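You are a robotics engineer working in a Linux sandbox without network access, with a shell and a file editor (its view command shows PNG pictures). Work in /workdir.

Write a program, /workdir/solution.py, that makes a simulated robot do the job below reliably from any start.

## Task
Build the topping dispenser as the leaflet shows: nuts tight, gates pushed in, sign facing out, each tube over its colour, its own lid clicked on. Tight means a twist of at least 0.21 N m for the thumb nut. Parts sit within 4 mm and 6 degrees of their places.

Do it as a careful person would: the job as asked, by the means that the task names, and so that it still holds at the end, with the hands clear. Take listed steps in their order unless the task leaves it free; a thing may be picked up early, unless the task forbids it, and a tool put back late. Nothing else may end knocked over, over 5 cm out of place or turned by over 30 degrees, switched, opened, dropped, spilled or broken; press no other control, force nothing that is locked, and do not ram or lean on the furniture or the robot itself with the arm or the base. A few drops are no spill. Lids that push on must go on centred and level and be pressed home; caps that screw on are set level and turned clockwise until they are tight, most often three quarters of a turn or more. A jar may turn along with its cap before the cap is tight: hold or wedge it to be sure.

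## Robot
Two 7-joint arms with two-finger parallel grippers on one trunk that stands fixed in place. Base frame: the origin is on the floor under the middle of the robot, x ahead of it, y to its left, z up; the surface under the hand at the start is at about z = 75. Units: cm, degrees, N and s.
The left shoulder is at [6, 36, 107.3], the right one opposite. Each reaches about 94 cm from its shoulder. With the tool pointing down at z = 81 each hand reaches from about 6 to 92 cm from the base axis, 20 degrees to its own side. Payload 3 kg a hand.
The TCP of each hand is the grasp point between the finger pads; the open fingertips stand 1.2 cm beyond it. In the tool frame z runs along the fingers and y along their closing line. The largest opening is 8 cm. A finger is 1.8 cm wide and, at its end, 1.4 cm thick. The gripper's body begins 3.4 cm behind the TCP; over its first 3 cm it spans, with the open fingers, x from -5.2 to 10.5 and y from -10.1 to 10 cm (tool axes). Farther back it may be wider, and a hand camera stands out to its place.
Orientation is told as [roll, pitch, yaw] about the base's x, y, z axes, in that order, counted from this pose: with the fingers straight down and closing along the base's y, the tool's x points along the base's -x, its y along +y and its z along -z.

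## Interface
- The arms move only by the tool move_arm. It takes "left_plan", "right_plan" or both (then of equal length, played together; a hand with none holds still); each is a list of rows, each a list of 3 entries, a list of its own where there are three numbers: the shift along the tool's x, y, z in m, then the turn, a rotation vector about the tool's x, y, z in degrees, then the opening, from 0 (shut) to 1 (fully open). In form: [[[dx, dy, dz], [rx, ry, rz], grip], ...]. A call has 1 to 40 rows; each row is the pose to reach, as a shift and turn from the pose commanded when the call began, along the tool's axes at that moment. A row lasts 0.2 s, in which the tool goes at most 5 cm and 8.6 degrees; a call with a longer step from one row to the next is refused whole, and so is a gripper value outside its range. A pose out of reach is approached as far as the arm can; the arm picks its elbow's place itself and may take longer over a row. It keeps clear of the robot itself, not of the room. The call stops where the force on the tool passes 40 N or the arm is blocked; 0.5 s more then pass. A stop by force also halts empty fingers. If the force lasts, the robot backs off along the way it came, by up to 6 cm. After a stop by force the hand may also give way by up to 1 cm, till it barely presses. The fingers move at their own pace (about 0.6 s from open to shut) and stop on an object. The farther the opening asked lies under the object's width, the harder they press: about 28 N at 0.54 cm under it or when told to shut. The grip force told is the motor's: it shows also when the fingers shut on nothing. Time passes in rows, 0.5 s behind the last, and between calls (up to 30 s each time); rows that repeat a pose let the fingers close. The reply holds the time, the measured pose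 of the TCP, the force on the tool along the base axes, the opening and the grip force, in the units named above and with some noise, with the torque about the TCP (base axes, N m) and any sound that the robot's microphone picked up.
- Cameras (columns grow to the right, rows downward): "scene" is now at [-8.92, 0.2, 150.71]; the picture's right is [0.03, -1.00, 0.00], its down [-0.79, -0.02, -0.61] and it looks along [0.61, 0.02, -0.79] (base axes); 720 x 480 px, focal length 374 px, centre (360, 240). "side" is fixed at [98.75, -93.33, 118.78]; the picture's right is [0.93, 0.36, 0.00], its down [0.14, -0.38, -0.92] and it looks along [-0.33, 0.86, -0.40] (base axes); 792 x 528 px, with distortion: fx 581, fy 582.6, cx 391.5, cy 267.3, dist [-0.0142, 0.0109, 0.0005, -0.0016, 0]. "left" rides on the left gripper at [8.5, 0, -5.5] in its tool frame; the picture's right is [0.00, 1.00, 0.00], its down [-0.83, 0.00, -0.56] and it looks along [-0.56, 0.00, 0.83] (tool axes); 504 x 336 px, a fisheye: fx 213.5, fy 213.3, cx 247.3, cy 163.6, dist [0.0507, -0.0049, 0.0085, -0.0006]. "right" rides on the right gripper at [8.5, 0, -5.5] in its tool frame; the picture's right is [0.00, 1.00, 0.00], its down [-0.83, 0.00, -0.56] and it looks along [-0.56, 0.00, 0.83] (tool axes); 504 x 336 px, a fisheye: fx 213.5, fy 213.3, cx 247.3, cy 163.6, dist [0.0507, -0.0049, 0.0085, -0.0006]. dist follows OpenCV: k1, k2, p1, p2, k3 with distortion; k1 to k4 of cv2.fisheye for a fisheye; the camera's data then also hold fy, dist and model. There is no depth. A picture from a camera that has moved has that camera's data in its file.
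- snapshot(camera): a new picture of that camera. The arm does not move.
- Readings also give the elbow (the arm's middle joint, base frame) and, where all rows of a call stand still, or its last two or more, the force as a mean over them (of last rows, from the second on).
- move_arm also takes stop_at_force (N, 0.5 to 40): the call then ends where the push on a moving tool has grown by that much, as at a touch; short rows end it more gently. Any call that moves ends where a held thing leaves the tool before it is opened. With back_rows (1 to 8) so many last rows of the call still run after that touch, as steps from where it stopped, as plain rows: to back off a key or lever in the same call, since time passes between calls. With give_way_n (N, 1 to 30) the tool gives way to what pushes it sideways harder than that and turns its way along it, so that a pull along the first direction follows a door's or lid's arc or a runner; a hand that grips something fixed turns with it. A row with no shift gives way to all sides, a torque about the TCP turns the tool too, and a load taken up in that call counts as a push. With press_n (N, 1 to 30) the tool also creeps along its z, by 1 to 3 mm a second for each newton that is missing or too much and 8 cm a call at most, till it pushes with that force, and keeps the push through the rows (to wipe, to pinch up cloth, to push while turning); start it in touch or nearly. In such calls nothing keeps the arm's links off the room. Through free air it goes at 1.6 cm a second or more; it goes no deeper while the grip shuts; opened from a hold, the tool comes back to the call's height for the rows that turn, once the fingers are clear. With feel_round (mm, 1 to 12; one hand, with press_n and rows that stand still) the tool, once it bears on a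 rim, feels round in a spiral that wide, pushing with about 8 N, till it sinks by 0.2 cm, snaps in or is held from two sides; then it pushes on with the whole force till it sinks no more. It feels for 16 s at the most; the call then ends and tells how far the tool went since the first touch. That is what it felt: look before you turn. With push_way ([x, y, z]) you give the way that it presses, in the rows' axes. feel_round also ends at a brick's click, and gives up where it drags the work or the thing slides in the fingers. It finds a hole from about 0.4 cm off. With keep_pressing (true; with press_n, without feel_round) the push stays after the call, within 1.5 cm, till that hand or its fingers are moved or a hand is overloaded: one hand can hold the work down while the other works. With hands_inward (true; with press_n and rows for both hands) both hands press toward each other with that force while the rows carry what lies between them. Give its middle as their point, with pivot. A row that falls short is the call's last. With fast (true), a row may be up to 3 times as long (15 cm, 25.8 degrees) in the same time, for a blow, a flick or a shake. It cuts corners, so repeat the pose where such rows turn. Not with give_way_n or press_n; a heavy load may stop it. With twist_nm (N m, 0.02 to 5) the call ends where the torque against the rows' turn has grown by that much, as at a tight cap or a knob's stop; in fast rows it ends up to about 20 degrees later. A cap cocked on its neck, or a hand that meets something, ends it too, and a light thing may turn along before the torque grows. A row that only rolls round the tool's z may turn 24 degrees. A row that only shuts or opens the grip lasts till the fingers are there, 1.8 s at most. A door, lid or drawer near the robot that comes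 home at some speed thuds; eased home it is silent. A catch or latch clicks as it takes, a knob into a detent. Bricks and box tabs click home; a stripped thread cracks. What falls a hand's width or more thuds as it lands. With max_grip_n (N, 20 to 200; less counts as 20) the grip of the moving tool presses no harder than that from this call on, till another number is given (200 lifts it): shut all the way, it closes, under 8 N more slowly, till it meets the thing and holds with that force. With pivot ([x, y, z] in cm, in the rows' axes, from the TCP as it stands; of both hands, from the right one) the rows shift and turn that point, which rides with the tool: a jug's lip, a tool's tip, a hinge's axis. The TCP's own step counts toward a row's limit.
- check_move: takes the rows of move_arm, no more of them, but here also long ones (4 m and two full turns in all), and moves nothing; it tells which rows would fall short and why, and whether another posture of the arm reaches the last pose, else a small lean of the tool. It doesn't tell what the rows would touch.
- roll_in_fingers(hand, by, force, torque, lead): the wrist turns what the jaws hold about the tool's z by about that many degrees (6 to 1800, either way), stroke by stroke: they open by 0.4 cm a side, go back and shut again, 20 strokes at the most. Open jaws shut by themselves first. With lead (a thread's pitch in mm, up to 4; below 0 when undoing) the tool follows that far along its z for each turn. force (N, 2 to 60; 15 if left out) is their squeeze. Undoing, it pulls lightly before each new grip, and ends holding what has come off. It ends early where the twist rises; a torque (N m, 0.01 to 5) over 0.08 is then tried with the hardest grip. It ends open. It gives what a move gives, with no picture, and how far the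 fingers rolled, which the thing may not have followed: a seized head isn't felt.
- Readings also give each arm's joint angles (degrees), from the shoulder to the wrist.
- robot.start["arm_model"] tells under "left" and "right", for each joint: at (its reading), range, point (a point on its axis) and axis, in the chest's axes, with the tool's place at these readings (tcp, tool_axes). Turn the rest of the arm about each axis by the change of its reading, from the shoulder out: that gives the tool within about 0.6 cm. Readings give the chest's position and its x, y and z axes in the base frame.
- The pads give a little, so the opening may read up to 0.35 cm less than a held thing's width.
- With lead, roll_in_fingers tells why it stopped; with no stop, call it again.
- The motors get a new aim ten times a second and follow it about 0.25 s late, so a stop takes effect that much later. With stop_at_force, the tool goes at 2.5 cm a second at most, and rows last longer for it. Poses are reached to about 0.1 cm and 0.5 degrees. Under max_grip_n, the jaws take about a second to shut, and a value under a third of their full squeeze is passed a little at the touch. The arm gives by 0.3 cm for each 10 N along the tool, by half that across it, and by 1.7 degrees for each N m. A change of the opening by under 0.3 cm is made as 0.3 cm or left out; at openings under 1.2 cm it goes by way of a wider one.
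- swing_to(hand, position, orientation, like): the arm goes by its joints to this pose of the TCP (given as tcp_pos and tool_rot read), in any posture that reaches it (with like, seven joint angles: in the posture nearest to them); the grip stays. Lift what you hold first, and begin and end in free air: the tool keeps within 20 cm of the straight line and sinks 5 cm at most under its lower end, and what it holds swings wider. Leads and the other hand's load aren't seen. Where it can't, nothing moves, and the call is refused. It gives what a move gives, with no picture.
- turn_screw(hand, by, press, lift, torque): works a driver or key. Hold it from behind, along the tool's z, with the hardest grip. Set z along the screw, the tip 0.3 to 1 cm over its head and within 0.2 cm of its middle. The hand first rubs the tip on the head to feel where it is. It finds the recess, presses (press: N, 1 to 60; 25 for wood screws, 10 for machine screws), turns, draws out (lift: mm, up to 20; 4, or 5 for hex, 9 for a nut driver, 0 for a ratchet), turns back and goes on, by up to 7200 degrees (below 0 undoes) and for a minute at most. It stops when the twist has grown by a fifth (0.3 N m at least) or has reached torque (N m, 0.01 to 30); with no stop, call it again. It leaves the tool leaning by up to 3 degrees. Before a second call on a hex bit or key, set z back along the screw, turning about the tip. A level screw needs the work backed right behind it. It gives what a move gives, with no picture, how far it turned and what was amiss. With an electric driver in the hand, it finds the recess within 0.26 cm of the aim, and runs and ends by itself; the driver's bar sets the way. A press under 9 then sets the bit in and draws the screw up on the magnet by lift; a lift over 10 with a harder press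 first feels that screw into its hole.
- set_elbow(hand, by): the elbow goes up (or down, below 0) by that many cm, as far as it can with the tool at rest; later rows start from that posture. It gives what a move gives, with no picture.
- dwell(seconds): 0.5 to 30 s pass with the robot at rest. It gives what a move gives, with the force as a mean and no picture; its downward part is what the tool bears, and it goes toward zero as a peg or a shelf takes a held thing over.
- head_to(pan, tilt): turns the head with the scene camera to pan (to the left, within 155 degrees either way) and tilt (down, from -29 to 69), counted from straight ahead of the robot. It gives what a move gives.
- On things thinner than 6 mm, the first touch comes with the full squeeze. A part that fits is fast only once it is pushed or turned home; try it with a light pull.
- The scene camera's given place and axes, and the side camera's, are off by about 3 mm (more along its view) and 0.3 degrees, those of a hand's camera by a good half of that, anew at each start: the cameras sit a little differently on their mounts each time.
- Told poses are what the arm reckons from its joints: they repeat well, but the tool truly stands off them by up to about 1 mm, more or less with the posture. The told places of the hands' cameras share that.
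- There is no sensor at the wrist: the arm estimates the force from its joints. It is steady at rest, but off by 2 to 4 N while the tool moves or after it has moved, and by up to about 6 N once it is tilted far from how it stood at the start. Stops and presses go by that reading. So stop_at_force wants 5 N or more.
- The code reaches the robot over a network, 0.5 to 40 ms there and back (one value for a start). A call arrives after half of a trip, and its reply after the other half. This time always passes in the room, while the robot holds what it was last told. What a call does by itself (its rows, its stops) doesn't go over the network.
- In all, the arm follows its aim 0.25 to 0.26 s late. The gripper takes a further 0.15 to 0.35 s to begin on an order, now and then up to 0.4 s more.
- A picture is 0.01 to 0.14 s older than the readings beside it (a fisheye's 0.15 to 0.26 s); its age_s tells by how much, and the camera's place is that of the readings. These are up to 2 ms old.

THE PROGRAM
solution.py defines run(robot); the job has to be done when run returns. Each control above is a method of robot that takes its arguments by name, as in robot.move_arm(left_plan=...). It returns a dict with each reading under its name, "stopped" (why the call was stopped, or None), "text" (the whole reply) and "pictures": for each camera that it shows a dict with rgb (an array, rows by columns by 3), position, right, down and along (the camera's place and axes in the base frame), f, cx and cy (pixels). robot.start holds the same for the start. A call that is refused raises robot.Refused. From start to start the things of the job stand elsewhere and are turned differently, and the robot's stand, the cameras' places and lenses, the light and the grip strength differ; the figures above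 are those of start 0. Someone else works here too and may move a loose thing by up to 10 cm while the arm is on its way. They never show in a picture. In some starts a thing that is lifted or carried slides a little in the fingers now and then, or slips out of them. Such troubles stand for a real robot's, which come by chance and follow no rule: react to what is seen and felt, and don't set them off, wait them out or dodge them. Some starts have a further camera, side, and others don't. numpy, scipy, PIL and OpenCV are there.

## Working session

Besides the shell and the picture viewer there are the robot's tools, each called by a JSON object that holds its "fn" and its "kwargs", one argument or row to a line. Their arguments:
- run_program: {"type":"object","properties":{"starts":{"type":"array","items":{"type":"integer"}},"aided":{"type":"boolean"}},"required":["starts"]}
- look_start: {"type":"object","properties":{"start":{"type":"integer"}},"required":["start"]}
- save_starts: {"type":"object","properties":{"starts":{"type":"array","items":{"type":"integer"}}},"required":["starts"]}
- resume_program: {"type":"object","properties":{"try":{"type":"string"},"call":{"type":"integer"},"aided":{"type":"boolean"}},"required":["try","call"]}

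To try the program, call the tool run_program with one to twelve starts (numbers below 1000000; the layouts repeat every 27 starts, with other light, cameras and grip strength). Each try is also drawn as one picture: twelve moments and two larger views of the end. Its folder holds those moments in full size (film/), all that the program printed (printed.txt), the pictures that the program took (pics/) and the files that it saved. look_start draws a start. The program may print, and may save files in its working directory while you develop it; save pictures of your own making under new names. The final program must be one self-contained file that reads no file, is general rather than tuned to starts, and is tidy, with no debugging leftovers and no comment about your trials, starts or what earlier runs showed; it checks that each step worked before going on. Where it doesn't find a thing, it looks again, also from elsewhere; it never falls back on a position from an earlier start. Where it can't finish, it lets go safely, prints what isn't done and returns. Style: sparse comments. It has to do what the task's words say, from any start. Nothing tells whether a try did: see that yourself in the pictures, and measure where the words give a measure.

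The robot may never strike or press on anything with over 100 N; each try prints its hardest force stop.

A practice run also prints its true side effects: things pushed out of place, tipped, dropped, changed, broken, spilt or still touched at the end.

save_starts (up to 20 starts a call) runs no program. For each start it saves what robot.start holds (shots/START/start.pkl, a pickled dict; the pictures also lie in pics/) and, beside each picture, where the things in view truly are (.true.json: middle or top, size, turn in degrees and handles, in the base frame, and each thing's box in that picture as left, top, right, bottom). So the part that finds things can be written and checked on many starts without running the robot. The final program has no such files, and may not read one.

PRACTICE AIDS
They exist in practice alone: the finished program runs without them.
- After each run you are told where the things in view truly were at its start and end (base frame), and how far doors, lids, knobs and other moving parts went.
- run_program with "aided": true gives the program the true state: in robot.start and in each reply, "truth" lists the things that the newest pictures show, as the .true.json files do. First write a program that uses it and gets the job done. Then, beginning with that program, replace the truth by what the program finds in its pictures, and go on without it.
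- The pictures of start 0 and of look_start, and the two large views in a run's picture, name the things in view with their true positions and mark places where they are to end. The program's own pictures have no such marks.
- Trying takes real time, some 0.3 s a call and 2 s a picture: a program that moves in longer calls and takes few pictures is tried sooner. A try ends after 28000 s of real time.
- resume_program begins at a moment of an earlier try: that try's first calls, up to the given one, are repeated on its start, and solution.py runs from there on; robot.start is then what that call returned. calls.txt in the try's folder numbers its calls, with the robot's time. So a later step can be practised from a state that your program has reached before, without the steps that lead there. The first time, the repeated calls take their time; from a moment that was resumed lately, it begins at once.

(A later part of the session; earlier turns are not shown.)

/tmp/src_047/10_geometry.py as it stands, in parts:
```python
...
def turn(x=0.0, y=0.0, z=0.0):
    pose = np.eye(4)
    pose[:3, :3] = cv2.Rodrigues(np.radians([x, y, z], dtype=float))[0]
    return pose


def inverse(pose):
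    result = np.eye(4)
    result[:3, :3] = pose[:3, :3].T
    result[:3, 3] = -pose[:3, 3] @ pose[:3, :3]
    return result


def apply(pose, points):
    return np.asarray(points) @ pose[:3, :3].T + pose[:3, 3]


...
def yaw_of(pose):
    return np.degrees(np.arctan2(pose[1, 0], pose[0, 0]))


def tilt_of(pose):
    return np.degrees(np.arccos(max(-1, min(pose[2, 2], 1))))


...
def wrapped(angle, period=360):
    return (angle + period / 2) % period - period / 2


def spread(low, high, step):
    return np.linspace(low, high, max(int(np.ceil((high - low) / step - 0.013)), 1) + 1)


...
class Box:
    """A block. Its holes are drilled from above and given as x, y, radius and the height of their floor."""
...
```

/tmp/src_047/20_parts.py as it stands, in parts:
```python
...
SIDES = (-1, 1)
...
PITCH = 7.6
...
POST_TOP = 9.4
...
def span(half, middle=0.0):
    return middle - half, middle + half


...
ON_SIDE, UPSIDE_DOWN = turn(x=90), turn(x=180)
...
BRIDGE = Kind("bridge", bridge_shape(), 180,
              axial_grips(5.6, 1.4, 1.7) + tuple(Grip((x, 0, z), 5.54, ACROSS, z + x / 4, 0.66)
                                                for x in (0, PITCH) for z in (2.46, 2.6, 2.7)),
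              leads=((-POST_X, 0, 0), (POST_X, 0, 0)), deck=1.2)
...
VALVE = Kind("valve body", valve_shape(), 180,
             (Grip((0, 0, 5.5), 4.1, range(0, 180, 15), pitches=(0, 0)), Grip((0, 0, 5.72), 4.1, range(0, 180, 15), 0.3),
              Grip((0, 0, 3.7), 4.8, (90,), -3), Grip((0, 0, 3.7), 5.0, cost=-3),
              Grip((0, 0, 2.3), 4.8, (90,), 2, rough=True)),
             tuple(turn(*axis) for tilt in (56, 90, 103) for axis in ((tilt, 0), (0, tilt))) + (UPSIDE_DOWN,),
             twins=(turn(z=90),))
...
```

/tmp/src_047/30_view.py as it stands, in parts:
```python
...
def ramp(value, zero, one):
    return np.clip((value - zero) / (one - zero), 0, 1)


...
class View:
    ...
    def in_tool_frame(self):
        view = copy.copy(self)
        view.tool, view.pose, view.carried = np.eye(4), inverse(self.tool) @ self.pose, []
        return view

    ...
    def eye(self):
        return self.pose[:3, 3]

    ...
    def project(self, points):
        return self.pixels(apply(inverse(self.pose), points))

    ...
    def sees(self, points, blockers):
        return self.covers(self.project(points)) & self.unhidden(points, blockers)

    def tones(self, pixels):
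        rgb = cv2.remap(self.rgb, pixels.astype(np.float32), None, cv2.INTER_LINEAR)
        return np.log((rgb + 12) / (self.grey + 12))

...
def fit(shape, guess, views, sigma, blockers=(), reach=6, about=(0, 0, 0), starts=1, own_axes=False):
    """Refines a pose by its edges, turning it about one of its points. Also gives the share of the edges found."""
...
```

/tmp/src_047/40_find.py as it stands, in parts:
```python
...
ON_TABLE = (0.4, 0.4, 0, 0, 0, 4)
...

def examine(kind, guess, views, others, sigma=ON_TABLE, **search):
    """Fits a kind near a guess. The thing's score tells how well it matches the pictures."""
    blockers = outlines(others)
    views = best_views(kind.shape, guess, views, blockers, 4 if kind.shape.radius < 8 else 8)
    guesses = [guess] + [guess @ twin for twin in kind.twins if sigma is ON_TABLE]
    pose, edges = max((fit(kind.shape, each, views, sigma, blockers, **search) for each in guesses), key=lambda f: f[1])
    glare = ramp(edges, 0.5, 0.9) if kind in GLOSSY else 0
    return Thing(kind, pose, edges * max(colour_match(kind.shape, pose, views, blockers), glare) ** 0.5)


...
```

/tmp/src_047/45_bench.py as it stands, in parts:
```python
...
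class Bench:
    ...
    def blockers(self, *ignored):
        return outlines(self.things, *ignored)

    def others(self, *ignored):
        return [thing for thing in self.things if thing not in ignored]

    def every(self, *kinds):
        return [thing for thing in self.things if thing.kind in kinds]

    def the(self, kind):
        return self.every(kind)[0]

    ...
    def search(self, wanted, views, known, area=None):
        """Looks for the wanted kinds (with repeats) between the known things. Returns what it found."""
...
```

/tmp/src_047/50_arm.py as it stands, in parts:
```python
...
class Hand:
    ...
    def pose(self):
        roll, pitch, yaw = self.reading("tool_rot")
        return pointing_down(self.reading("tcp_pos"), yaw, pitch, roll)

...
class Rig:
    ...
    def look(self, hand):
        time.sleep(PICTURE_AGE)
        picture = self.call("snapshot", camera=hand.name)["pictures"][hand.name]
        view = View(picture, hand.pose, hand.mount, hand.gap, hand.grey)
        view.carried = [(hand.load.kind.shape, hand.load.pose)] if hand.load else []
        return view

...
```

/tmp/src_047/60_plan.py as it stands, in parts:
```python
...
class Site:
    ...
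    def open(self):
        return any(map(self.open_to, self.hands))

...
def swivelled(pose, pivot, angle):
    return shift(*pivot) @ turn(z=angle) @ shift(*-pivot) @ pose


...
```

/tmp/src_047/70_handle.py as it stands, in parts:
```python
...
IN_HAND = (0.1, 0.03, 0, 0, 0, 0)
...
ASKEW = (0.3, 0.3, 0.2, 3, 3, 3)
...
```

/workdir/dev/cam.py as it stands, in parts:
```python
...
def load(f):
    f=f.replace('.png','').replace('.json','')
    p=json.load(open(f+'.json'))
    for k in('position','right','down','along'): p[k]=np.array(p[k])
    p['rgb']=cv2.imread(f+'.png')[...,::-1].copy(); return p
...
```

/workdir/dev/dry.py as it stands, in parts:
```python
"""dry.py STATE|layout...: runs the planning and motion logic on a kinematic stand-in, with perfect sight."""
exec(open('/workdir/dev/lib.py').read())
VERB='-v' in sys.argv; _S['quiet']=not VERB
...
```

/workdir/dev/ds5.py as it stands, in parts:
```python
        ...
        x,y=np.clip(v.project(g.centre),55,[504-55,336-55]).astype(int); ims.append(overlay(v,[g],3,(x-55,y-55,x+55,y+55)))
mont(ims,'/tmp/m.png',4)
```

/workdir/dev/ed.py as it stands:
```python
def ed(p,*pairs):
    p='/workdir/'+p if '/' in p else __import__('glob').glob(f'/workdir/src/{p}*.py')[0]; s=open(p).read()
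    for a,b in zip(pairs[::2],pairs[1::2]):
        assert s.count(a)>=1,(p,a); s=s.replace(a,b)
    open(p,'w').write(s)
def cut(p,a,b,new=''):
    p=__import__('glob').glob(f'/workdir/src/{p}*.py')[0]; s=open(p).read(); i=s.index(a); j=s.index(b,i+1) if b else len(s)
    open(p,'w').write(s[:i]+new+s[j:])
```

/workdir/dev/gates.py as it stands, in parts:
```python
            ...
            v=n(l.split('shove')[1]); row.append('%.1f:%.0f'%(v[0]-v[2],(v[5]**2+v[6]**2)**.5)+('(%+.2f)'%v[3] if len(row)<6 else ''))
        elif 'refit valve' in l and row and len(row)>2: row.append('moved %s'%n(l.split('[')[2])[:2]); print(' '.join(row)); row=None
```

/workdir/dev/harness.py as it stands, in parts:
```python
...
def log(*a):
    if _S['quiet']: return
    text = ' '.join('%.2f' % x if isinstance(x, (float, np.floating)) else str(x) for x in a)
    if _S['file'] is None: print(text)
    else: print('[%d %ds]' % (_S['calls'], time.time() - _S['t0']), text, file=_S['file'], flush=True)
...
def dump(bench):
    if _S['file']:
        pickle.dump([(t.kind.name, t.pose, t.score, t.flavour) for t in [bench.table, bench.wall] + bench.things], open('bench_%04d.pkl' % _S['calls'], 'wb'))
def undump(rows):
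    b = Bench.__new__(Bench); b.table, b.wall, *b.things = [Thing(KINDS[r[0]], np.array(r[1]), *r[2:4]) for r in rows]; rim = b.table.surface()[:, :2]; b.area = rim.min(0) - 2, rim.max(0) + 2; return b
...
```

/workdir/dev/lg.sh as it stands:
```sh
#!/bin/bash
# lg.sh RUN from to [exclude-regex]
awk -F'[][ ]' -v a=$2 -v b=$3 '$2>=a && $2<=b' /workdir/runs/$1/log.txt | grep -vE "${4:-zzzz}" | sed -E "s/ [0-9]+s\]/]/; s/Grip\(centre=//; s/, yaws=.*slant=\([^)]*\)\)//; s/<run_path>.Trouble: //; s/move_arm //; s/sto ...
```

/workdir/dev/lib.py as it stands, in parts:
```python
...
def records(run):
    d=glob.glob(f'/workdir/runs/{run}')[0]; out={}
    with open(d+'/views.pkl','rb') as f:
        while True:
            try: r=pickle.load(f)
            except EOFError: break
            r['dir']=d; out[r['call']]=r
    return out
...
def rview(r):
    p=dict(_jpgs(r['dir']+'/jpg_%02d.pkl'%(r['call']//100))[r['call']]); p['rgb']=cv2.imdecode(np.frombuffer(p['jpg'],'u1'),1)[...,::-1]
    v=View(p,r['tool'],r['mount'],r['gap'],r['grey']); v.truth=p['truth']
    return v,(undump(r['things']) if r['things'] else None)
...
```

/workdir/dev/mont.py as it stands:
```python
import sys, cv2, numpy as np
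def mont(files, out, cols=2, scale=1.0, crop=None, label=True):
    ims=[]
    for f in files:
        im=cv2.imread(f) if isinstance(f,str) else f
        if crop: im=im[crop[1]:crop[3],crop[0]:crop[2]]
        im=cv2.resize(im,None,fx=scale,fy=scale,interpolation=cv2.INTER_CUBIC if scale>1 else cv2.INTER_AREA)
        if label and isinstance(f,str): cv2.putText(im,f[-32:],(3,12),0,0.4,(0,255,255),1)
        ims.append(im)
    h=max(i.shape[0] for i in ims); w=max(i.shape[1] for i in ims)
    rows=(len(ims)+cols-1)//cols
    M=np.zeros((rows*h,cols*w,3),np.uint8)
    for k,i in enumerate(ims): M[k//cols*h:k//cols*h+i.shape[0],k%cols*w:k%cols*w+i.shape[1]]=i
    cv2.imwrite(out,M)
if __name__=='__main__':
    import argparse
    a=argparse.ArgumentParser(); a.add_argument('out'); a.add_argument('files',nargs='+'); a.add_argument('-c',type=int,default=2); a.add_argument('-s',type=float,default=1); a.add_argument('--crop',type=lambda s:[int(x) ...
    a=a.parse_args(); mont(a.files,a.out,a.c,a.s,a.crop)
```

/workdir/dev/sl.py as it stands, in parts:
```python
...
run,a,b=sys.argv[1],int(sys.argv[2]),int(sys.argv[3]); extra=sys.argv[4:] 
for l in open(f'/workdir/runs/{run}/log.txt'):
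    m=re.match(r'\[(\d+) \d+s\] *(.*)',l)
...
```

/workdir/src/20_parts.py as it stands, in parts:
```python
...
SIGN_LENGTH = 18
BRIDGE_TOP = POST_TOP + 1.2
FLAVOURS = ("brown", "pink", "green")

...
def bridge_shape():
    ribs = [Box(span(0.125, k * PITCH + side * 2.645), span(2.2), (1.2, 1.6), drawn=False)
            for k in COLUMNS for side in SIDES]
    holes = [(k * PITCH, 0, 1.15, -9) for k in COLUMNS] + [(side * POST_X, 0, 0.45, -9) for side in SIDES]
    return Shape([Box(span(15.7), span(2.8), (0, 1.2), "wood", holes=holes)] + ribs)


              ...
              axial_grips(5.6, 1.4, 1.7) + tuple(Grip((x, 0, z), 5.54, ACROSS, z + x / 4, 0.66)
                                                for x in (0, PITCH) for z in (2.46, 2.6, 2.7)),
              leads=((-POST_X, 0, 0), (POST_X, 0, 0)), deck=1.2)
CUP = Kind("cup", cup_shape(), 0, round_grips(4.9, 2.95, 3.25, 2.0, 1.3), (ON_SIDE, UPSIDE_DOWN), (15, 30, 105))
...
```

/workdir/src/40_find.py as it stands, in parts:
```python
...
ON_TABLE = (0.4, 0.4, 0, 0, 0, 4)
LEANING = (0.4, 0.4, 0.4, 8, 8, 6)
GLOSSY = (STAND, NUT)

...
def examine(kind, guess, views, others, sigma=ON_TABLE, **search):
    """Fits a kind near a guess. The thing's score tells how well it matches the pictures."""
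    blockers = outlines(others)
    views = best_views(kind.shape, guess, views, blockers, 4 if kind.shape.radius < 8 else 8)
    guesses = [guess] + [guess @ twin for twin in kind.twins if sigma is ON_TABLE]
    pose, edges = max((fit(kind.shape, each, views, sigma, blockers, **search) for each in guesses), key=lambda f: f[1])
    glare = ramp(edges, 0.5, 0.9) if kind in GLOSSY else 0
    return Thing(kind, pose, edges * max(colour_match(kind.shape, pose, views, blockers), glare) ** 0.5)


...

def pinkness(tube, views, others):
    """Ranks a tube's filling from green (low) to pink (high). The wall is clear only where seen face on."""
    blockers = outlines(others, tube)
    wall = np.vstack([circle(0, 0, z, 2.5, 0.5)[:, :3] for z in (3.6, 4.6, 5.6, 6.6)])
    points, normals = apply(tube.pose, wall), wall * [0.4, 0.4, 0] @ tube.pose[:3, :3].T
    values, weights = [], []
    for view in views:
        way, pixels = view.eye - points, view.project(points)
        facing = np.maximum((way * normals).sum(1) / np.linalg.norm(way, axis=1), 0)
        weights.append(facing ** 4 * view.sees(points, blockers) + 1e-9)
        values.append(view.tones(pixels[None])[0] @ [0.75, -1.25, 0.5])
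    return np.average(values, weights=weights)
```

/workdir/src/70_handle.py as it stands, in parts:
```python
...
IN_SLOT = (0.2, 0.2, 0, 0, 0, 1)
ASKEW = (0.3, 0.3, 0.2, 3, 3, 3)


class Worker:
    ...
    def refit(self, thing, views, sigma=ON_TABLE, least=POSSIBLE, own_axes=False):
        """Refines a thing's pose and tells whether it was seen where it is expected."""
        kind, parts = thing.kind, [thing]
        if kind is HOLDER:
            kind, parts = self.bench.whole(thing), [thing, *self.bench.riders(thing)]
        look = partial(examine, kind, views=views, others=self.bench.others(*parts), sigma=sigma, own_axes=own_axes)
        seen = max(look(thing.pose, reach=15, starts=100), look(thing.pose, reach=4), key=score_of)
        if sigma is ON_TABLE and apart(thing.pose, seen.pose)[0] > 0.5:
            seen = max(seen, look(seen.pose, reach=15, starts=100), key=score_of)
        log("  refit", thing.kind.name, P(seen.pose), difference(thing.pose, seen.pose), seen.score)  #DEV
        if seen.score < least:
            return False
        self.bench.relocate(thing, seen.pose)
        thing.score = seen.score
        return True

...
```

```bash
cd /workdir && cat > /tmp/t1.py <<'E'
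exec(open('/workdir/dev/lib.py').read())
import re
out=[]
for run in ['047_start159','047_start160','047_start161','047_start162','047_start163','047_start168']:
    R=records(run); L=open(f'/workdir/runs/{run}/log.txt').read().split('\n')
    cur=None
    for l in L:
        m=re.match(r'\[(\d+) ',l)
        if not m: continue
        c=int(m.group(1))
        if ' take ' in l:
            cur=None
            if 'take valve' in l: cur=np.array([float(x) for x in re.search(r'\(([-\d.]+) ([-\d.]+) ([-\d.]+)\|',l).groups()])
        if cur is None or c not in R: continue
        if 'refit valve' in l:
            p=np.array([float(x) for x in re.search(r'\(([-\d.]+) ([-\d.]+) ([-\d.]+)\|',l).groups()])
            if np.linalg.norm(p-cur)>1: continue
            v,b=rview(R[c]); t=min(b.every(VALVE),key=lambda t:np.linalg.norm(t.pose[:3,3]-p))
            t0=time.time()
            res=[]
            for yaw in range(0,180,30):
                e=examine(replace(VALVE,twins=()),t.pose@turn(z=yaw),[v],b.others(t),reach=15,starts=100)
                res.append('%4.0f:%.2f'%(wrapped(yaw_of(e.pose)-yaw_of(t.pose)-60,180)+60,e.score))
            print(run[-3:],c,'table',*res,'%.1fs'%(time.time()-t0))
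        elif ' hold ' in l:
            v,b=rview(R[c]); t=min(b.every(VALVE),key=lambda t:np.linalg.norm(t.centre-v.tool[:3,3])); h=inverse(v.tool)@t.pose
            print(run[-3:],c,'  hand',*['%.2f'%fit(VALVE.shape,h@tw,[v.in_tool_frame()],IN_HAND,(),6,inverse(h@tw)[:3,3],72)[1] for tw in (np.eye(4),turn(z=90))])
        elif 'seated' in l:
            v,b=rview(R[c]); t=min(b.every(VALVE),key=lambda t:np.linalg.norm(t.centre-v.tool[:3,3]))
            print(run[-3:],c,'    seat',*['%.2f'%examine(VALVE,t.pose@tw,[v],b.others(t),ASKEW,reach=15,starts=100).score for tw in (np.eye(4),turn(z=90))]); cur=None
E
python /tmp/t1.py 2>&1 | head -100
```

```text
159 345 table    0:0.64   31:0.45   60:0.47   87:0.51  118:0.46  149:0.47 0.3s
159 347 table   -0:0.60   29:0.39   61:0.39   86:0.44  122:0.40  150:0.40 0.2s
159 358   hand 0.61 0.41
159 360   hand 0.61 0.43
159 366     seat 0.65 0.51
159 371 table    0:0.63   29:0.44   56:0.41   87:0.47  121:0.44  -28:0.43 0.2s
159 373 table    0:0.59   32:0.36   60:0.35   86:0.39  123:0.36  -29:0.36 0.2s
159 383   hand 0.63 0.40
159 385   hand 0.63 0.40
159 391     seat 0.54 0.45
159 396 table    5:0.53   18:0.60   60:0.48   88:0.51  110:0.65  -29:0.48 0.2s
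159 398 table   -0:0.49   21:0.54   57:0.40   88:0.45  111:0.62  148:0.43 0.2s
159 413   hand 0.45 0.42
159 415   hand 0.47 0.45
159 422     seat 0.53 0.57
160 75 table   -0:0.68   26:0.48   61:0.46   89:0.55  116:0.47  -25:0.46 0.2s
160 77 table   -0:0.60   28:0.41   60:0.39   87:0.49  121:0.40  -27:0.40 0.2s
160 89   hand 0.69 0.41
160 404 table   -0:0.69   26:0.45   61:0.46   93:0.51  119:0.45  -27:0.45 0.2s
160 406 table   -0:0.62   29:0.39   62:0.39   87:0.46  120:0.39  -29:0.40 0.2s
160 418   hand 0.60 0.42
160 420   hand 0.62 0.43
160 427     seat 0.63 0.51
160 430 table   -0:0.62   29:0.45   61:0.45   87:0.52  120:0.43  -29:0.43 0.2s
160 432 table   -0:0.59   26:0.41   61:0.41   93:0.48  118:0.39  -27:0.40 0.2s
160 441   hand 0.68 0.41
160 443   hand 0.68 0.40
160 453     seat 0.58 0.45
160 457 table    0:0.69   29:0.46   59:0.46   86:0.52  117:0.47  150:0.46 0.2s
160 459 table   -0:0.69   29:0.45   63:0.43   87:0.49  114:0.45  -27:0.43 0.2s
160 470   hand 0.64 0.48
160 472   hand 0.63 0.48
160 478     seat 0.54 0.45
161 282 table   -0:0.60   31:0.40   62:0.41   88:0.46  123:0.41  150:0.40 0.2s
161 284 table    0:0.58   28:0.38   59:0.37   86:0.42  123:0.39  150:0.38 0.2s
161 295   hand 0.57 0.39
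161 297   hand 0.60 0.40
161 305     seat 0.61 0.45
161 308 table   -0:0.56   31:0.40   59:0.38   93:0.44  122:0.40  -27:0.39 0.2s
161 310 table    0:0.54   30:0.34   59:0.34   94:0.40  120:0.36  148:0.34 0.2s
161 322   hand 0.61 0.43
161 324   hand 0.62 0.41
161 331     seat 0.62 0.48
161 334 table   -0:0.69   29:0.47   62:0.50   91:0.58  117:0.47  -27:0.51 0.2s
161 336 table   -0:0.65   29:0.40   57:0.42   90:0.56  121:0.40  -30:0.41 0.2s
161 345   hand 0.70 0.61
161 347   hand 0.68 0.60
161 356     seat 0.67 0.64
162 394 table   -0:0.65   24:0.44   62:0.42   87:0.49  119:0.43  -27:0.43 0.2s
162 396 table    0:0.59   26:0.40   60:0.36   87:0.40  121:0.37  150:0.37 0.2s
162 405   hand 0.60 0.38
162 407   hand 0.62 0.38
162 413     seat 0.55 0.45
162 416 table    0:0.66   29:0.43   58:0.45   87:0.49  121:0.44  146:0.45 0.2s
162 418 table    0:0.62   25:0.39   58:0.41   88:0.47  122:0.41  146:0.41 0.2s
162 428   hand 0.62 0.44
162 430   hand 0.59 0.42
162 437     seat 0.54 0.46
162 440 table   -0:0.71   46:0.46   72:0.46   90:0.56  108:0.48  134:0.47 0.2s
162 442 table   -0:0.63   46:0.43   72:0.42   90:0.49  108:0.43  134:0.43 0.2s
162 451   hand 0.51 0.38
162 453   hand 0.58 0.41
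162 459     seat 0.64 0.47
163 402 table    0:0.70   29:0.48   61:0.48   87:0.54  118:0.49  -24:0.50 0.2s
163 404 table   -0:0.58   30:0.39   58:0.41   87:0.44  119:0.40  -28:0.39 0.2s
163 413   hand 0.65 0.45
163 415   hand 0.66 0.45
163 421     seat 0.64 0.50
163 424 table   -0:0.72   30:0.51   63:0.50   92:0.55  122:0.50  -25:0.53 0.2s
163 426 table    0:0.64   31:0.45   59:0.43   86:0.49  121:0.44  150:0.44 0.2s
163 435   hand 0.67 0.48
163 437   hand 0.66 0.47
163 444     seat 0.66 0.43
163 447 table   -0:0.67   27:0.48   60:0.50   94:0.55  120:0.49  146:0.52 0.2s
163 449 table    0:0.65   28:0.43   59:0.44   87:0.48  120:0.42  150:0.48 0.2s
163 473 table   -0:0.68   29:0.47   60:0.49   93:0.54  120:0.47  147:0.50 0.2s
163 475 table   -0:0.69   28:0.43   60:0.48   87:0.51  122:0.43  -29:0.49 0.2s
163 486   hand 0.67 0.49
163 493 table    0:0.65   29:0.46   63:0.42   92:0.51  117:0.46  -28:0.43 0.2s
163 495 table   -0:0.63   32:0.41   60:0.40   86:0.48  120:0.42  148:0.41 0.2s
163 505   hand 0.65 0.47
163 507   hand 0.67 0.49
163 513     seat 0.64 0.50
168 313 table    0:0.66   28:0.44   59:0.44   92:0.49  120:0.44  -29:0.44 0.3s
168 315 table   -0:0.57   30:0.39   60:0.40   93:0.42  120:0.39  -29:0.40 0.2s
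168 324   hand 0.61 0.43
168 326   hand 0.61 0.44
168 334     seat 0.66 0.48
168 337 table   -0:0.61   29:0.45   63:0.41   87:0.50  121:0.45  -29:0.42 0.2s
168 339 table    0:0.55   30:0.40   62:0.36   86:0.41  124:0.39  149:0.36 0.2s
168 348   hand 0.63 0.44
168 350   hand 0.61 0.44
168 358   hand 0.61 0.51
168 360   hand 0.60 0.50
168 366     seat 0.61 0.48
168 369 table    0:0.59   28:0.45   64:0.41   93:0.55  120:0.45  -30:0.43 0.2s
168 371 table   -0:0.59   27:0.43   60:0.41   94:0.51  121:0.43  -27:0.42 0.2s
168 380   hand 0.67 0.50
168 382   hand 0.66 0.48
168 389     seat 0.64 0.54
```

```bash
cd /workdir && cat > /tmp/e1.py <<'E'
exec(open('/workdir/dev/ed.py').read())
ed('40','for twin in kind.twins if sigma is ON_TABLE]','for twin in kind.twins if sigma in (ON_TABLE, ASKEW)]',
 'LEANING = (0.4, 0.4, 0.4, 8, 8, 6)\n','ASKEW = (0.3, 0.3, 0.2, 3, 3, 3)\nLEANING = (0.4, 0.4, 0.4, 8, 8, 6)\n')
ed('70','ASKEW = (0.3, 0.3, 0.2, 3, 3, 3)\n','',
'''        seen = max(look(thing.pose, reach=15, starts=100), look(thing.pose, reach=4), key=score_of)
''','''        guesses = [swivelled(thing.pose, thing.centre, yaw) for yaw in ((0, 30, 60) if kind.twins and sigma is ON_TABLE else (0,))]
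        seen = max(*[look(guess, reach=15, starts=100) for guess in guesses], look(thing.pose, reach=4), key=score_of)
''')
E
python /tmp/e1.py; W=220 dev/lg.sh 047_start164 195 260 'move_arm|elbow' | head -50; W=220 dev/lg.sh 047_start165 190 262 'move_arm|elbow' | head -40
```

```text
[200] gripped 5.56 30.4 [0.6 0.8 2. ] [-0.02 -0.03 0.02 0. 0. 0.2 ]
[201] carry [0, 1, 4, 6, 6, 6, 6, 8, 9, 11, 14, 14, 14, 14, 14, 15, 17] 
[202] TROUBLE the bridge has slipped
[215] refit stand (64.73 0.21 75.00|90.4 t0.0) [ 0.02 -0.02 0. 0. 0. -0.01] 0.50
[224] refit brown lid (62.77 -28.04 75.00|-0.0 t0.0) [-0.02 0.14 0. 0. 0. 0. ] 0.70
[224] searched bridge [65.75 -4.48 83.83] [((65.75 -4.48 83.03|80.7 t0.3), 1.0), ((75.67 -13.28 75.42|72.2 t0.8), 0.68)]
[230] refit brown lid (62.84 -28.06 75.00|-0.0 t0.0) [ 0.07 -0.02 0. 0. 0. 0. ] 0.71
[230] searched bridge [ 75.66 -13.28 76.22] [((75.67 -13.28 75.42|72.2 t0.8), 0.68), ((75.70 -13.29 75.42|72.1 t0.8), 0.68)]
[230] take bridge (75.67 -13.28 75.42|72.2 t0.8) right (0, 0, 2.46), width=5.54 lean 1 3.25
[233] refit bridge (75.69 -13.27 75.42|72.1 t0.8) [ 0.02 0.01 0. 0. 0. -0.1 ] 0.76
[235] refit bridge (75.67 -13.30 75.42|71.9 t0.8) [-0.02 -0.03 0. 0. -0. -0.11] 0.69
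[241] gripped 0.00 21.5 [-0.1 -1.1 6. ] [ 0.07 0.02 0.03 0.22 0.41 -0.15]
[242] TROUBLE the fingers didnt shut well on the bridge
[252] refit stand (64.72 0.23 75.00|90.4 t0.0) [-0.01 0.02 0. 0. 0. 0.02] 0.52
[254] swing_to {hand: left, position: [46.0, 47.35, 112.0], orientation: [0, 0, 0], like: [-15.86, -25.11, 0.0, 136.62, -0.0, 68.49, -15.86]} left [46.0, 47.38, 112.01] F [1.0, -1.0, -0.4] gap 8.00 
[193] gripped 5.64 42.4 [-0.6 -1.5 -0.1] [ 0.04 0.07 -0.01 -0.29 0.03 0.21]
[194] carry [0, 1, 4, 7, 11, 14, 14, 15, 17] 
[195] TROUBLE the bridge has slipped
[205] refit stand (63.81 8.65 75.00|80.9 t0.0) [ 0.18 -0.04 0. 0. 0. -0.38] 0.49
[211] refit valve body (57.91 31.10 75.65|-90.3 t0.0) [-0.05 -0.03 0. 0. 0. -0.04] 0.68
[211] refit brown lid (52.14 -14.88 75.00|0.0 t0.0) [0.19 0.11 0. 0. 0. 0.01] 0.65
[211] refit thumb nut (68.14 28.72 75.00|0.0 t0.0) [0. 0. 0. 0. 0. 0.] 0.00
[211] searched bridge [61.89 8.8 85.02] [((61.89 8.80 84.22|81.1 t0.2), 1.0), ((52.67 7.41 75.00|-101.3 t0.0), 0.71)]
[217] refit valve body (57.84 31.10 75.65|-90.3 t0.0) [-0.07 -0.01 0. 0. 0. -0.02] 0.65
[217] refit brown lid (52.05 -14.88 75.00|0.0 t0.0) [-0.09 -0. 0. 0. 0. 0. ] 0.66
[217] searched bridge [52.67 7.41 75.8 ] [((52.67 7.41 75.00|-101.3 t0.0), 0.71), ((52.66 7.42 75.00|-101.4 t0.0), 0.69)]
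[223] searched thumb nut [68.14 28.72 75.89] [((68.14 28.72 75.00|0.0 t0.0), 1.0), ((68.12 28.73 75.00|0.0 t0.0), 0.59)]
[229] searched thumb nut [68.12 28.73 75.89] [((68.12 28.73 75.00|0.0 t0.0), 0.59), ((68.14 28.74 75.00|0.0 t0.0), 0.59)]
[229] take bridge (52.67 7.41 75.00|-101.3 t0.0) left (0, 0, 2.46), width=5.54 lean 0 2.99
[231] refit bridge (52.76 7.36 75.00|-101.3 t0.0) [ 0.09 -0.06 0. -0. 0. 0.01] 0.63
[233] refit bridge (52.92 7.69 75.00|-101.3 t0.0) [ 0.16 0.34 0. -0. 0. 0.07] 0.53
[236] TROUBLE the fingers met something over the bridge
[246] refit stand (63.68 8.65 75.00|81.2 t0.0) [-0.13 -0. 0. 0. 0. 0.33] 0.49
[252] refit valve body (57.87 31.08 75.65|-90.4 t0.0) [ 0.03 -0.02 0. 0. 0. -0.02] 0.63
[252] refit brown lid (52.06 -14.89 75.00|0.0 t0.0) [ 0.01 -0.01 0. 0. 0. 0.01] 0.62
[252] refit thumb nut (68.06 28.71 75.00|0.0 t0.0) [-0.07 -0.03 0. 0. 0. 0. ] 0.66
[252] searched bridge [52.92 7.69 75.8 ] [((52.92 7.69 75.00|-101.3 t0.0), 1.0), ((52.66 7.39 75.00|78.6 t0.0), 0.68)]
[252] take bridge (52.66 7.39 75.00|78.6 t0.0) right (0, 0, 2.46), width=5.54 lean 0 3.91
[254] swing_to {hand: left, position: [46.0, 50.0, 112.0], orientation: [0, 0, 0], like: [-19.28, -23.68, 0.0, 135.37, -0.0, 68.32, -19.28]} left [45.95, 49.97, 111.99] F [-0.6, -1.2, -0.9] gap 8.01 
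[257] refit bridge (52.81 7.42 75.00|78.6 t0.0) [ 0.16 0.03 0. -0. -0. -0.07] 0.68
[259] refit bridge (52.91 7.69 75.00|78.6 t0.0) [ 0.1 0.27 0. -0. -0. -0.01] 0.51
[262] TROUBLE the fingers met something over the bridge
```

```bash
cd /workdir && cat > /tmp/t2.py <<'E'
exec(open('/workdir/dev/lib.py').read())
import re
S=[]
for d in sorted(glob.glob('/workdir/runs/04[57]_start*')+glob.glob('/workdir/runs/042_start*')):
    run=d.split('/')[-1]
    try: R=records(run); L=open(d+'/log.txt').read()
    except Exception: continue
    m=re.search(r'\[(\d+) \d+s\] STEP 6',L); n=re.search(r'\[(\d+) \d+s\] STEP 7',L)
    if not m: continue
    a=int(m.group(1)); z=int(n.group(1)) if n else a+110
    for l in L.split('\n'):
        k=re.match(r'\[(\d+) ',l)
        if k and a<int(k.group(1))<=z and int(k.group(1)) in R and ('refit bridge' in l or 'seated' in l):
            c=int(k.group(1))
            try: v,b=rview(R[c])
            except Exception: continue
            t=b.the(BRIDGE)
            if np.linalg.norm((v.tool[:3,3]-t.centre)[:2])<9: S.append((run,c,'seated' in l))
pickle.dump(S,open('/tmp/S.pkl','wb')); print(len(S))
ims=[]
for run,c,s in [x for x in S if x[0][-3:] in('164','165')][:16]+S[::14]:
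    v,b=rview(records(run)[c]); t=b.the(BRIDGE)
    X,Y=np.meshgrid(np.arange(-16.5,16.5,1/14),np.arange(3.3,-3.3,-1/14)); Q=np.dstack([X,Y,0*X+1.2])
    im=cv2.remap(v.rgb[...,::-1].copy(),v.project(apply(t.pose,Q)).astype('f4'),None,cv2.INTER_CUBIC).clip(0,255).astype('u1')
    cv2.putText(im,f'{run[-3:]} {c} {int(s)}',(2,10),0,.4,(0,0,255)); ims.append(im)
ims+= [ims[0]*0]*(-len(ims)%3)
cv2.imwrite('/tmp/m.png',np.vstack([np.hstack(ims[i:i+3]) for i in range(0,len(ims),3)]))
E
python /tmp/t2.py
```

```text
135
```

View /tmp/m.png

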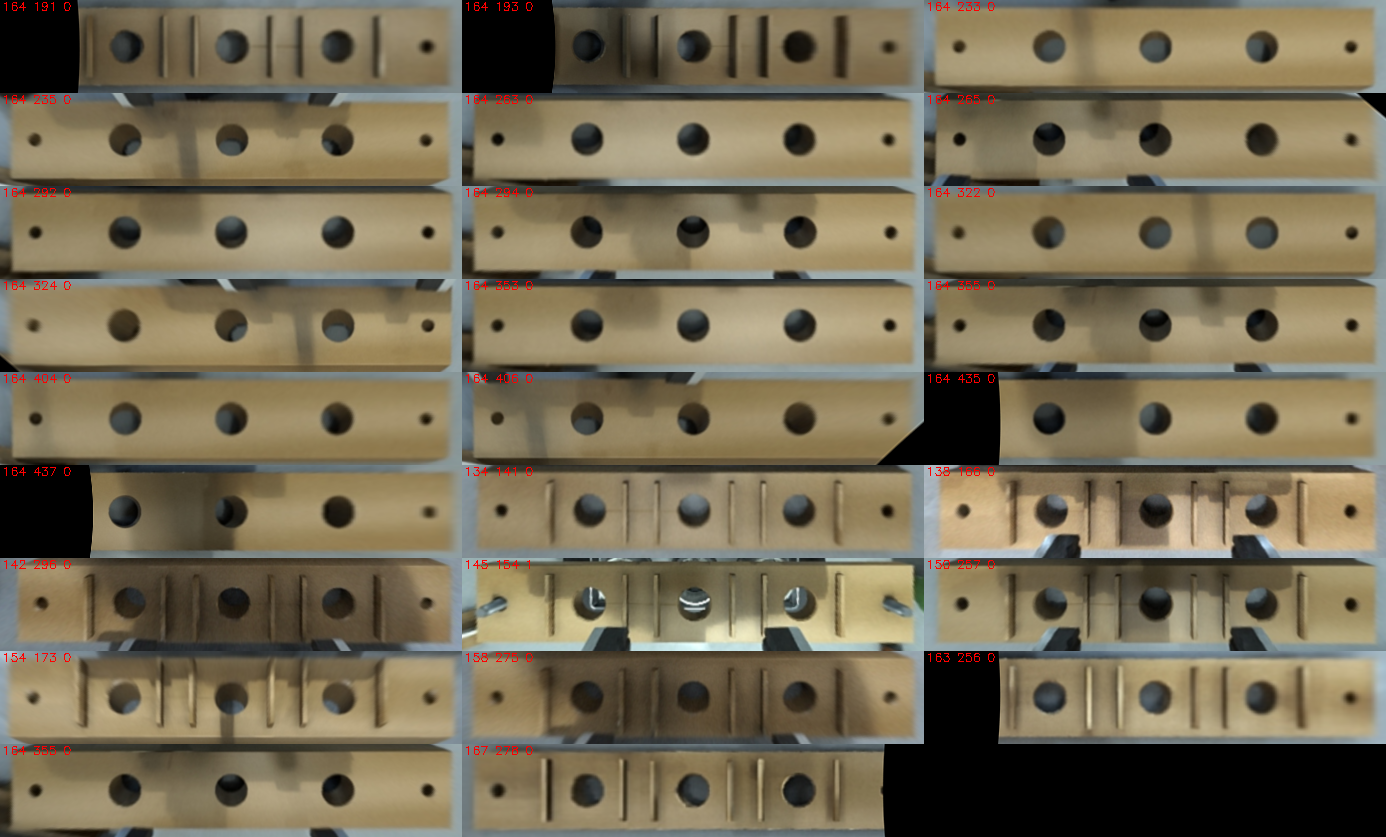

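```bash
cd /workdir && cat > /tmp/e2.py <<'E'
exec(open('/workdir/dev/ed.py').read())
ed('40','''def pinkness(''','''def ribbing(bridge, view, blockers):
    """The contrasts on a bridge's upper face at those places of ribs that are in sight."""
    face, contrasts = 1.3 if tilt_of(bridge) < 90 else -0.1, []
    for rib in BRIDGE_RIBS:
        points = apply(bridge, [[(rib + x, y, face) for x in spread(-0.8, 0.8, 0.1)] for y in spread(-1.8, 1.8, 0.3)])
        if view.sees(points.reshape(-1, 3), blockers).all():
            profile = np.median(view.tones(view.project(points)).mean(2), axis=0)
            contrasts.append(np.abs(2 * profile[2:-2] - profile[4:] - profile[:-4]).max())
    return contrasts


def pinkness(''')
ed('20','''    ribs = [Box(span(0.125, k * PITCH + side * 2.645), span(2.2), (1.2, 1.6), drawn=False)
            for k in COLUMNS for side in SIDES]
''','''    ribs = [Box(span(0.125, x), span(2.2), (1.2, 1.6), drawn=False) for x in BRIDGE_RIBS]
''','BRIDGE_TOP = POST_TOP + 1.2\n','BRIDGE_RIBS = [k * PITCH + side * 2.645 for k in COLUMNS for side in SIDES]\n')
E
grep -n BRIDGE_TOP src/* dev/*.py; python /tmp/e2.py; cat > /tmp/t3.py <<'E'
exec(open('/workdir/dev/lib.py').read())
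S=pickle.load(open('/tmp/S.pkl','rb')); R=lru_cache(1)(records); rows=[]
for run,c,s in S:
    v,b=rview(R(run)[c]); t=b.the(BRIDGE); r=ribbing(t.pose,v,b.blockers(t)); rows.append((np.median(r) if r else -1,run[-3:],c,int(s),np.round(r,2)))
rows.sort(key=lambda r:r[0])
for r in rows[:50]: print('%.3f'%r[0],*r[1:])
E
python /tmp/t3.py
```

```text
src/20_parts.py:16:BRIDGE_TOP = POST_TOP + 1.2
dev/solution_037.py:323:BRIDGE_TOP = POST_TOP + 1.2
dev/solution_039.py:323:BRIDGE_TOP = POST_TOP + 1.2
0.011 164 435 0 [0.02 0.01 0.01 0.01 0.01]
0.012 164 437 0 [0.04 0.05 0.01 0.01 0.  ]
0.012 164 263 0 [0.02 0.01 0.01 0.01 0.01 0.01]
0.013 164 292 0 [0.01 0.02 0.02 0.01 0.01 0.01]
0.014 164 404 0 [0.02 0.02 0.01 0.01 0.02 0.01]
0.015 164 322 0 [0.01 0.02 0.01 0.06 0.03 0.01]
0.015 164 324 0 [0.01 0.02 0.   0.11 0.06]
0.016 164 233 0 [0.02 0.04 0.01 0.02 0.01 0.01]
0.017 165 231 0 [0.02 0.02 0.02 0.01 0.02 0.01]
0.018 164 265 0 [0.02 0.02 0.02 0.01 0.  ]
0.018 164 353 0 [0.02 0.02 0.03 0.01 0.02 0.01]
0.019 164 294 0 [0.01 0.02 0.02 0.02 0.02 0.01]
0.022 165 280 0 [0.02 0.04 0.08 0.01 0.02 0.02]
0.025 164 406 0 [0.06 0.03 0.02 0.01 0.01]
0.025 165 233 0 [0.01 0.03 0.04 0.02]
0.026 165 257 0 [0.03 0.03 0.02 0.02 0.02 0.03]
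0.026 164 355 0 [0.02 0.03 0.03 0.02]
0.029 164 454 1 [0.06 0.03 0.17 0.01 0.01]
0.030 164 235 0 [0.01 0.09 0.05 0.01]
0.041 165 259 0 [0.02 0.06 0.05 0.03]
0.070 165 282 0 [0.02 0.26 0.1  0.04]
0.175 151 231 1 [1.02 0.18 0.03 0.34 0.04]
0.267 155 141 0 [0.41 0.27 0.27 0.26 0.24 0.33]
0.268 168 165 0 [0.31 0.24 0.23 0.29 0.25 0.39]
0.280 143 185 0 [0.33 0.23 0.18 0.37 0.24 0.32]
0.290 155 152 0 [0.43 0.23 0.29 0.26 0.29 0.35]
0.314 158 273 0 [0.16 0.29 0.26 0.39 0.34 0.45]
0.316 134 203 0 [0.36 0.32 0.34 0.26 0.28 0.31]
0.337 151 214 0 [0.04 0.34 1.03 0.31 0.48]
0.360 149 234 0 [0.54 0.36 0.32 0.28 0.36 0.45]
0.366 141 156 0 [0.41 0.21 0.37 0.32 0.36 0.5 ]
0.367 135 248 0 [0.37 0.83 0.25 0.8  0.22]
0.368 165 183 0 [0.45 0.33 0.35 0.38 0.34 0.44]
0.399 146 188 0 [0.6  1.07 0.15 0.4  0.22]
0.406 158 275 0 [0.38 0.31 0.65 0.43]
0.408 159 189 0 [0.53 0.37 0.43 0.26 0.39 0.48]
0.410 156 203 0 [0.58 0.36 0.44 0.36 0.42 0.4 ]
0.410 142 294 0 [0.27 0.63 0.27 0.35 0.53 0.47]
0.433 139 397 0 [0.33 0.48 0.39 0.49 0.37 0.62]
0.433 154 171 0 [0.53 0.49 0.35 0.29 0.51 0.38]
0.437 147 170 0 [0.46 0.44 0.3  0.47 0.13]
0.442 150 255 0 [0.58 0.45 0.38 0.34 0.43 0.58]
0.442 139 455 1 [0.63 0.3  0.44 0.95 0.4 ]
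0.442 151 154 0 [0.59 0.45 0.41 0.3  0.47 0.44]
0.443 138 164 0 [0.54 0.46 0.42 0.41 0.45 0.44]
0.446 135 270 1 [0.45 1.04 0.33 0.5  0.19]
0.458 146 186 0 [0.63 0.76 0.13 0.46 0.34]
0.460 153 218 0 [0.62 0.5  0.55 0.21 0.38 0.42]
0.463 158 294 1 [0.3  0.46 0.31 0.57 0.66 0.47]
0.465 151 212 0 [0.02 0.46 1.06 0.21 0.72]
```

```bash
cd /workdir && cat > /tmp/e3.py <<'E'
exec(open('/workdir/dev/ed.py').read())
cut('40','def ribbing(','def pinkness(')
ed('40','''def examine(''','''def shows_other_face(bridge, view, blockers):
    """Whether a view shows ribs on what should be the bridge's plain face, or none where they should be."""
    eye, ribs = apply(inverse(bridge), view.eye), []
    for rib in BRIDGE_RIBS:
        patch = np.array([[(rib + x, y, 1.3 if eye[2] > 0 else -0.1) for x in spread(-0.8, 0.8, 0.1)]
                          for y in spread(-1.8, 1.8, 0.6)])
        points = apply(bridge, patch)
        if np.linalg.norm(eye - (rib, 0, 0)) < min(30, 2 * abs(eye[2])) and view.sees(np.vstack(points), blockers).all():
            profile = np.median(view.tones(view.project(points)).mean(2), axis=0)
            ribs.append(np.abs(2 * profile[2:-2] - profile[4:] - profile[:-4]).max() > 0.13)
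    return len(ribs) >= 4 and sum(ribs) <= 1 if eye[2] > 0 else sum(ribs) >= 3


def examine(''','''    glare = ramp(edges''','''    if kind is BRIDGE and shows_other_face(pose, views[0], blockers):
        edges *= 0.3
    glare = ramp(edges''')
ed('20','''                                                for x in (0, PITCH) for z in (2.46, 2.6, 2.7)),
              leads=''','''                                                for x in (0, PITCH) for z in (2.46, 2.6, 2.7)),
              (ON_SIDE, UPSIDE_DOWN), leads=''')
E
python /tmp/e3.py; cat > /tmp/t3.py <<'E'
exec(open('/workdir/dev/lib.py').read())
import re
src=open('/workdir/src/40_find.py').read(); f=src[src.index('def shows_other'):src.index('def examine')].replace('shows_other_face','sof').replace(' > 0.13)',')').replace('return len','return ribs #'); exec(f)
n=0
for d in sorted(glob.glob('/workdir/runs/04[257]_start*')):
    run=d.split('/')[-1]
    try: R=records(run); L=open(d+'/log.txt').read()
    except Exception: continue
    m=re.search(r'\[(\d+) \d+s\] STEP 9',L); z=int(m.group(1)) if m else 300; rows=[]
    for c in sorted(R):
        if c>z or not R[c]['things']: continue
        b=undump(R[c]['things'])
        if not b.every(BRIDGE): continue
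        t=b.the(BRIDGE)
        if np.linalg.norm((R[c]['tool']@R[c]['mount'])[:3,3]-t.centre)>31: continue
        try: v,b=rview(R[c])
        except Exception: continue
        t=b.the(BRIDGE); r=sof(t.pose,v,b.blockers(t))
        if len(r)>=4: rows.append((sorted(r)[-2],c)); n+=1
    rows.sort(); print(run,len(rows),*['%.2f@%d'%x for x in (rows[:4] if run[-3:] not in('164','165') else [x for x in rows if x[1]>205][-5:])])
E
time python /tmp/t3.py
```

```text
042_start134 20 0.15@167 0.17@165 0.20@196 0.26@200
042_start135 15 0.38@37 0.43@412 0.44@270 0.48@407
042_start136 12 0.50@114 0.51@36 0.62@382 0.73@378
042_start137 5 0.02@62 0.04@64 0.46@37 0.48@22
042_start138 18 0.48@164 0.48@105 0.52@339 0.60@83
042_start139 14 0.04@424 0.08@426 0.44@513 0.46@429
042_start140 17 0.61@292 0.68@218 0.70@211 0.71@442
042_start141 14 0.42@156 0.48@298 0.58@181 0.62@158
042_start142 14 0.36@325 0.41@323 0.48@466 0.49@294
042_start143 18 0.35@185 0.42@333 0.46@171 0.49@105
042_start144 14 0.05@288 0.09@286 0.50@388 0.55@386
042_start145 23 0.42@52 0.58@54 0.62@134 0.62@121
045_start146 11 0.48@38 0.53@264 0.58@324 0.60@262
045_start147 12 0.44@170 0.47@301 0.48@37 0.52@74
045_start148 14 0.14@35 0.37@32 0.51@30 0.60@284
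045_start149 17 0.47@234 0.61@429 0.63@316 0.65@222
045_start150 26 0.28@61 0.36@151 0.45@176 0.45@59
045_start151 50 0.04@333 0.13@486 0.13@375 0.18@320
045_start152 12 0.34@502 0.41@561 0.54@439 0.58@443
045_start153 19 0.40@106 0.44@91 0.44@129 0.49@218
045_start154 49 0.49@171 0.49@597 0.52@134 0.54@601
045_start155 20 0.16@145 0.20@147 0.30@149 0.34@152
045_start156 20 0.45@203 0.53@100 0.55@148 0.56@150
045_start157 11 0.41@38 0.44@394 0.49@396 0.60@398
047_start158 9 0.37@419 0.37@347 0.38@349 0.39@273
047_start159 16 0.47@189 0.56@101 0.57@123 0.60@162
047_start160 12 0.58@392 0.60@174 0.62@36 0.64@394
047_start161 10 0.45@48 0.60@136 0.68@215 0.72@272
047_start162 13 0.49@384 0.51@37 0.53@342 0.61@111
047_start163 18 0.08@90 0.11@88 0.16@61 0.28@59
047_start164 52 0.24@430 0.25@428 0.30@318 0.32@226 0.34@222
047_start165 30 0.07@282 0.27@209 0.38@207 0.54@215 0.73@211
047_start166 0
047_start167 11 0.67@424 0.68@360 0.70@53 0.80@420
047_start168 14 0.33@165 0.44@153 0.45@304 0.47@160
047_start179 9 0.48@409 0.54@348 0.54@346 0.56@411
real	0m15.457s
user	0m14.519s
sys	0m0.268s
```

```bash
cd /workdir && cat > /tmp/t2.py <<'E'
exec(open('/workdir/dev/lib.py').read())
ims=[]
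for run,c in [('042_start134',167),('042_start134',196),('042_start137',62),('042_start139',424),('042_start144',288),('045_start148',35),('045_start151',333),('045_start151',486),('045_start151',375),('045_start155',145),('047_start163',90),('047_start163',61),('047_start164',430),('047_start164',428),('047_start164',318),('047_start164',226),('047_start165',209),('047_start165',215)]:
    v,b=rview(records(run)[c]); t=b.the(BRIDGE)
    X,Y=np.meshgrid(np.arange(-16.5,16.5,1/12),np.arange(3.3,-3.3,-1/12)); Q=np.dstack([X,Y,0*X+1.2])
    im=cv2.remap(v.rgb[...,::-1].copy(),v.project(apply(t.pose,Q)).astype('f4'),None,cv2.INTER_CUBIC).clip(0,255).astype('u1')
    cv2.putText(im,f'{run[-3:]} {c}',(2,10),0,.4,(0,0,255)); ims.append(im)
ims+= [ims[0]*0]*(-len(ims)%3)
cv2.imwrite('/tmp/m.png',np.vstack([np.hstack(ims[i:i+3]) for i in range(0,len(ims),3)]))
E
python /tmp/t2.py
```

```text
(no output)
```

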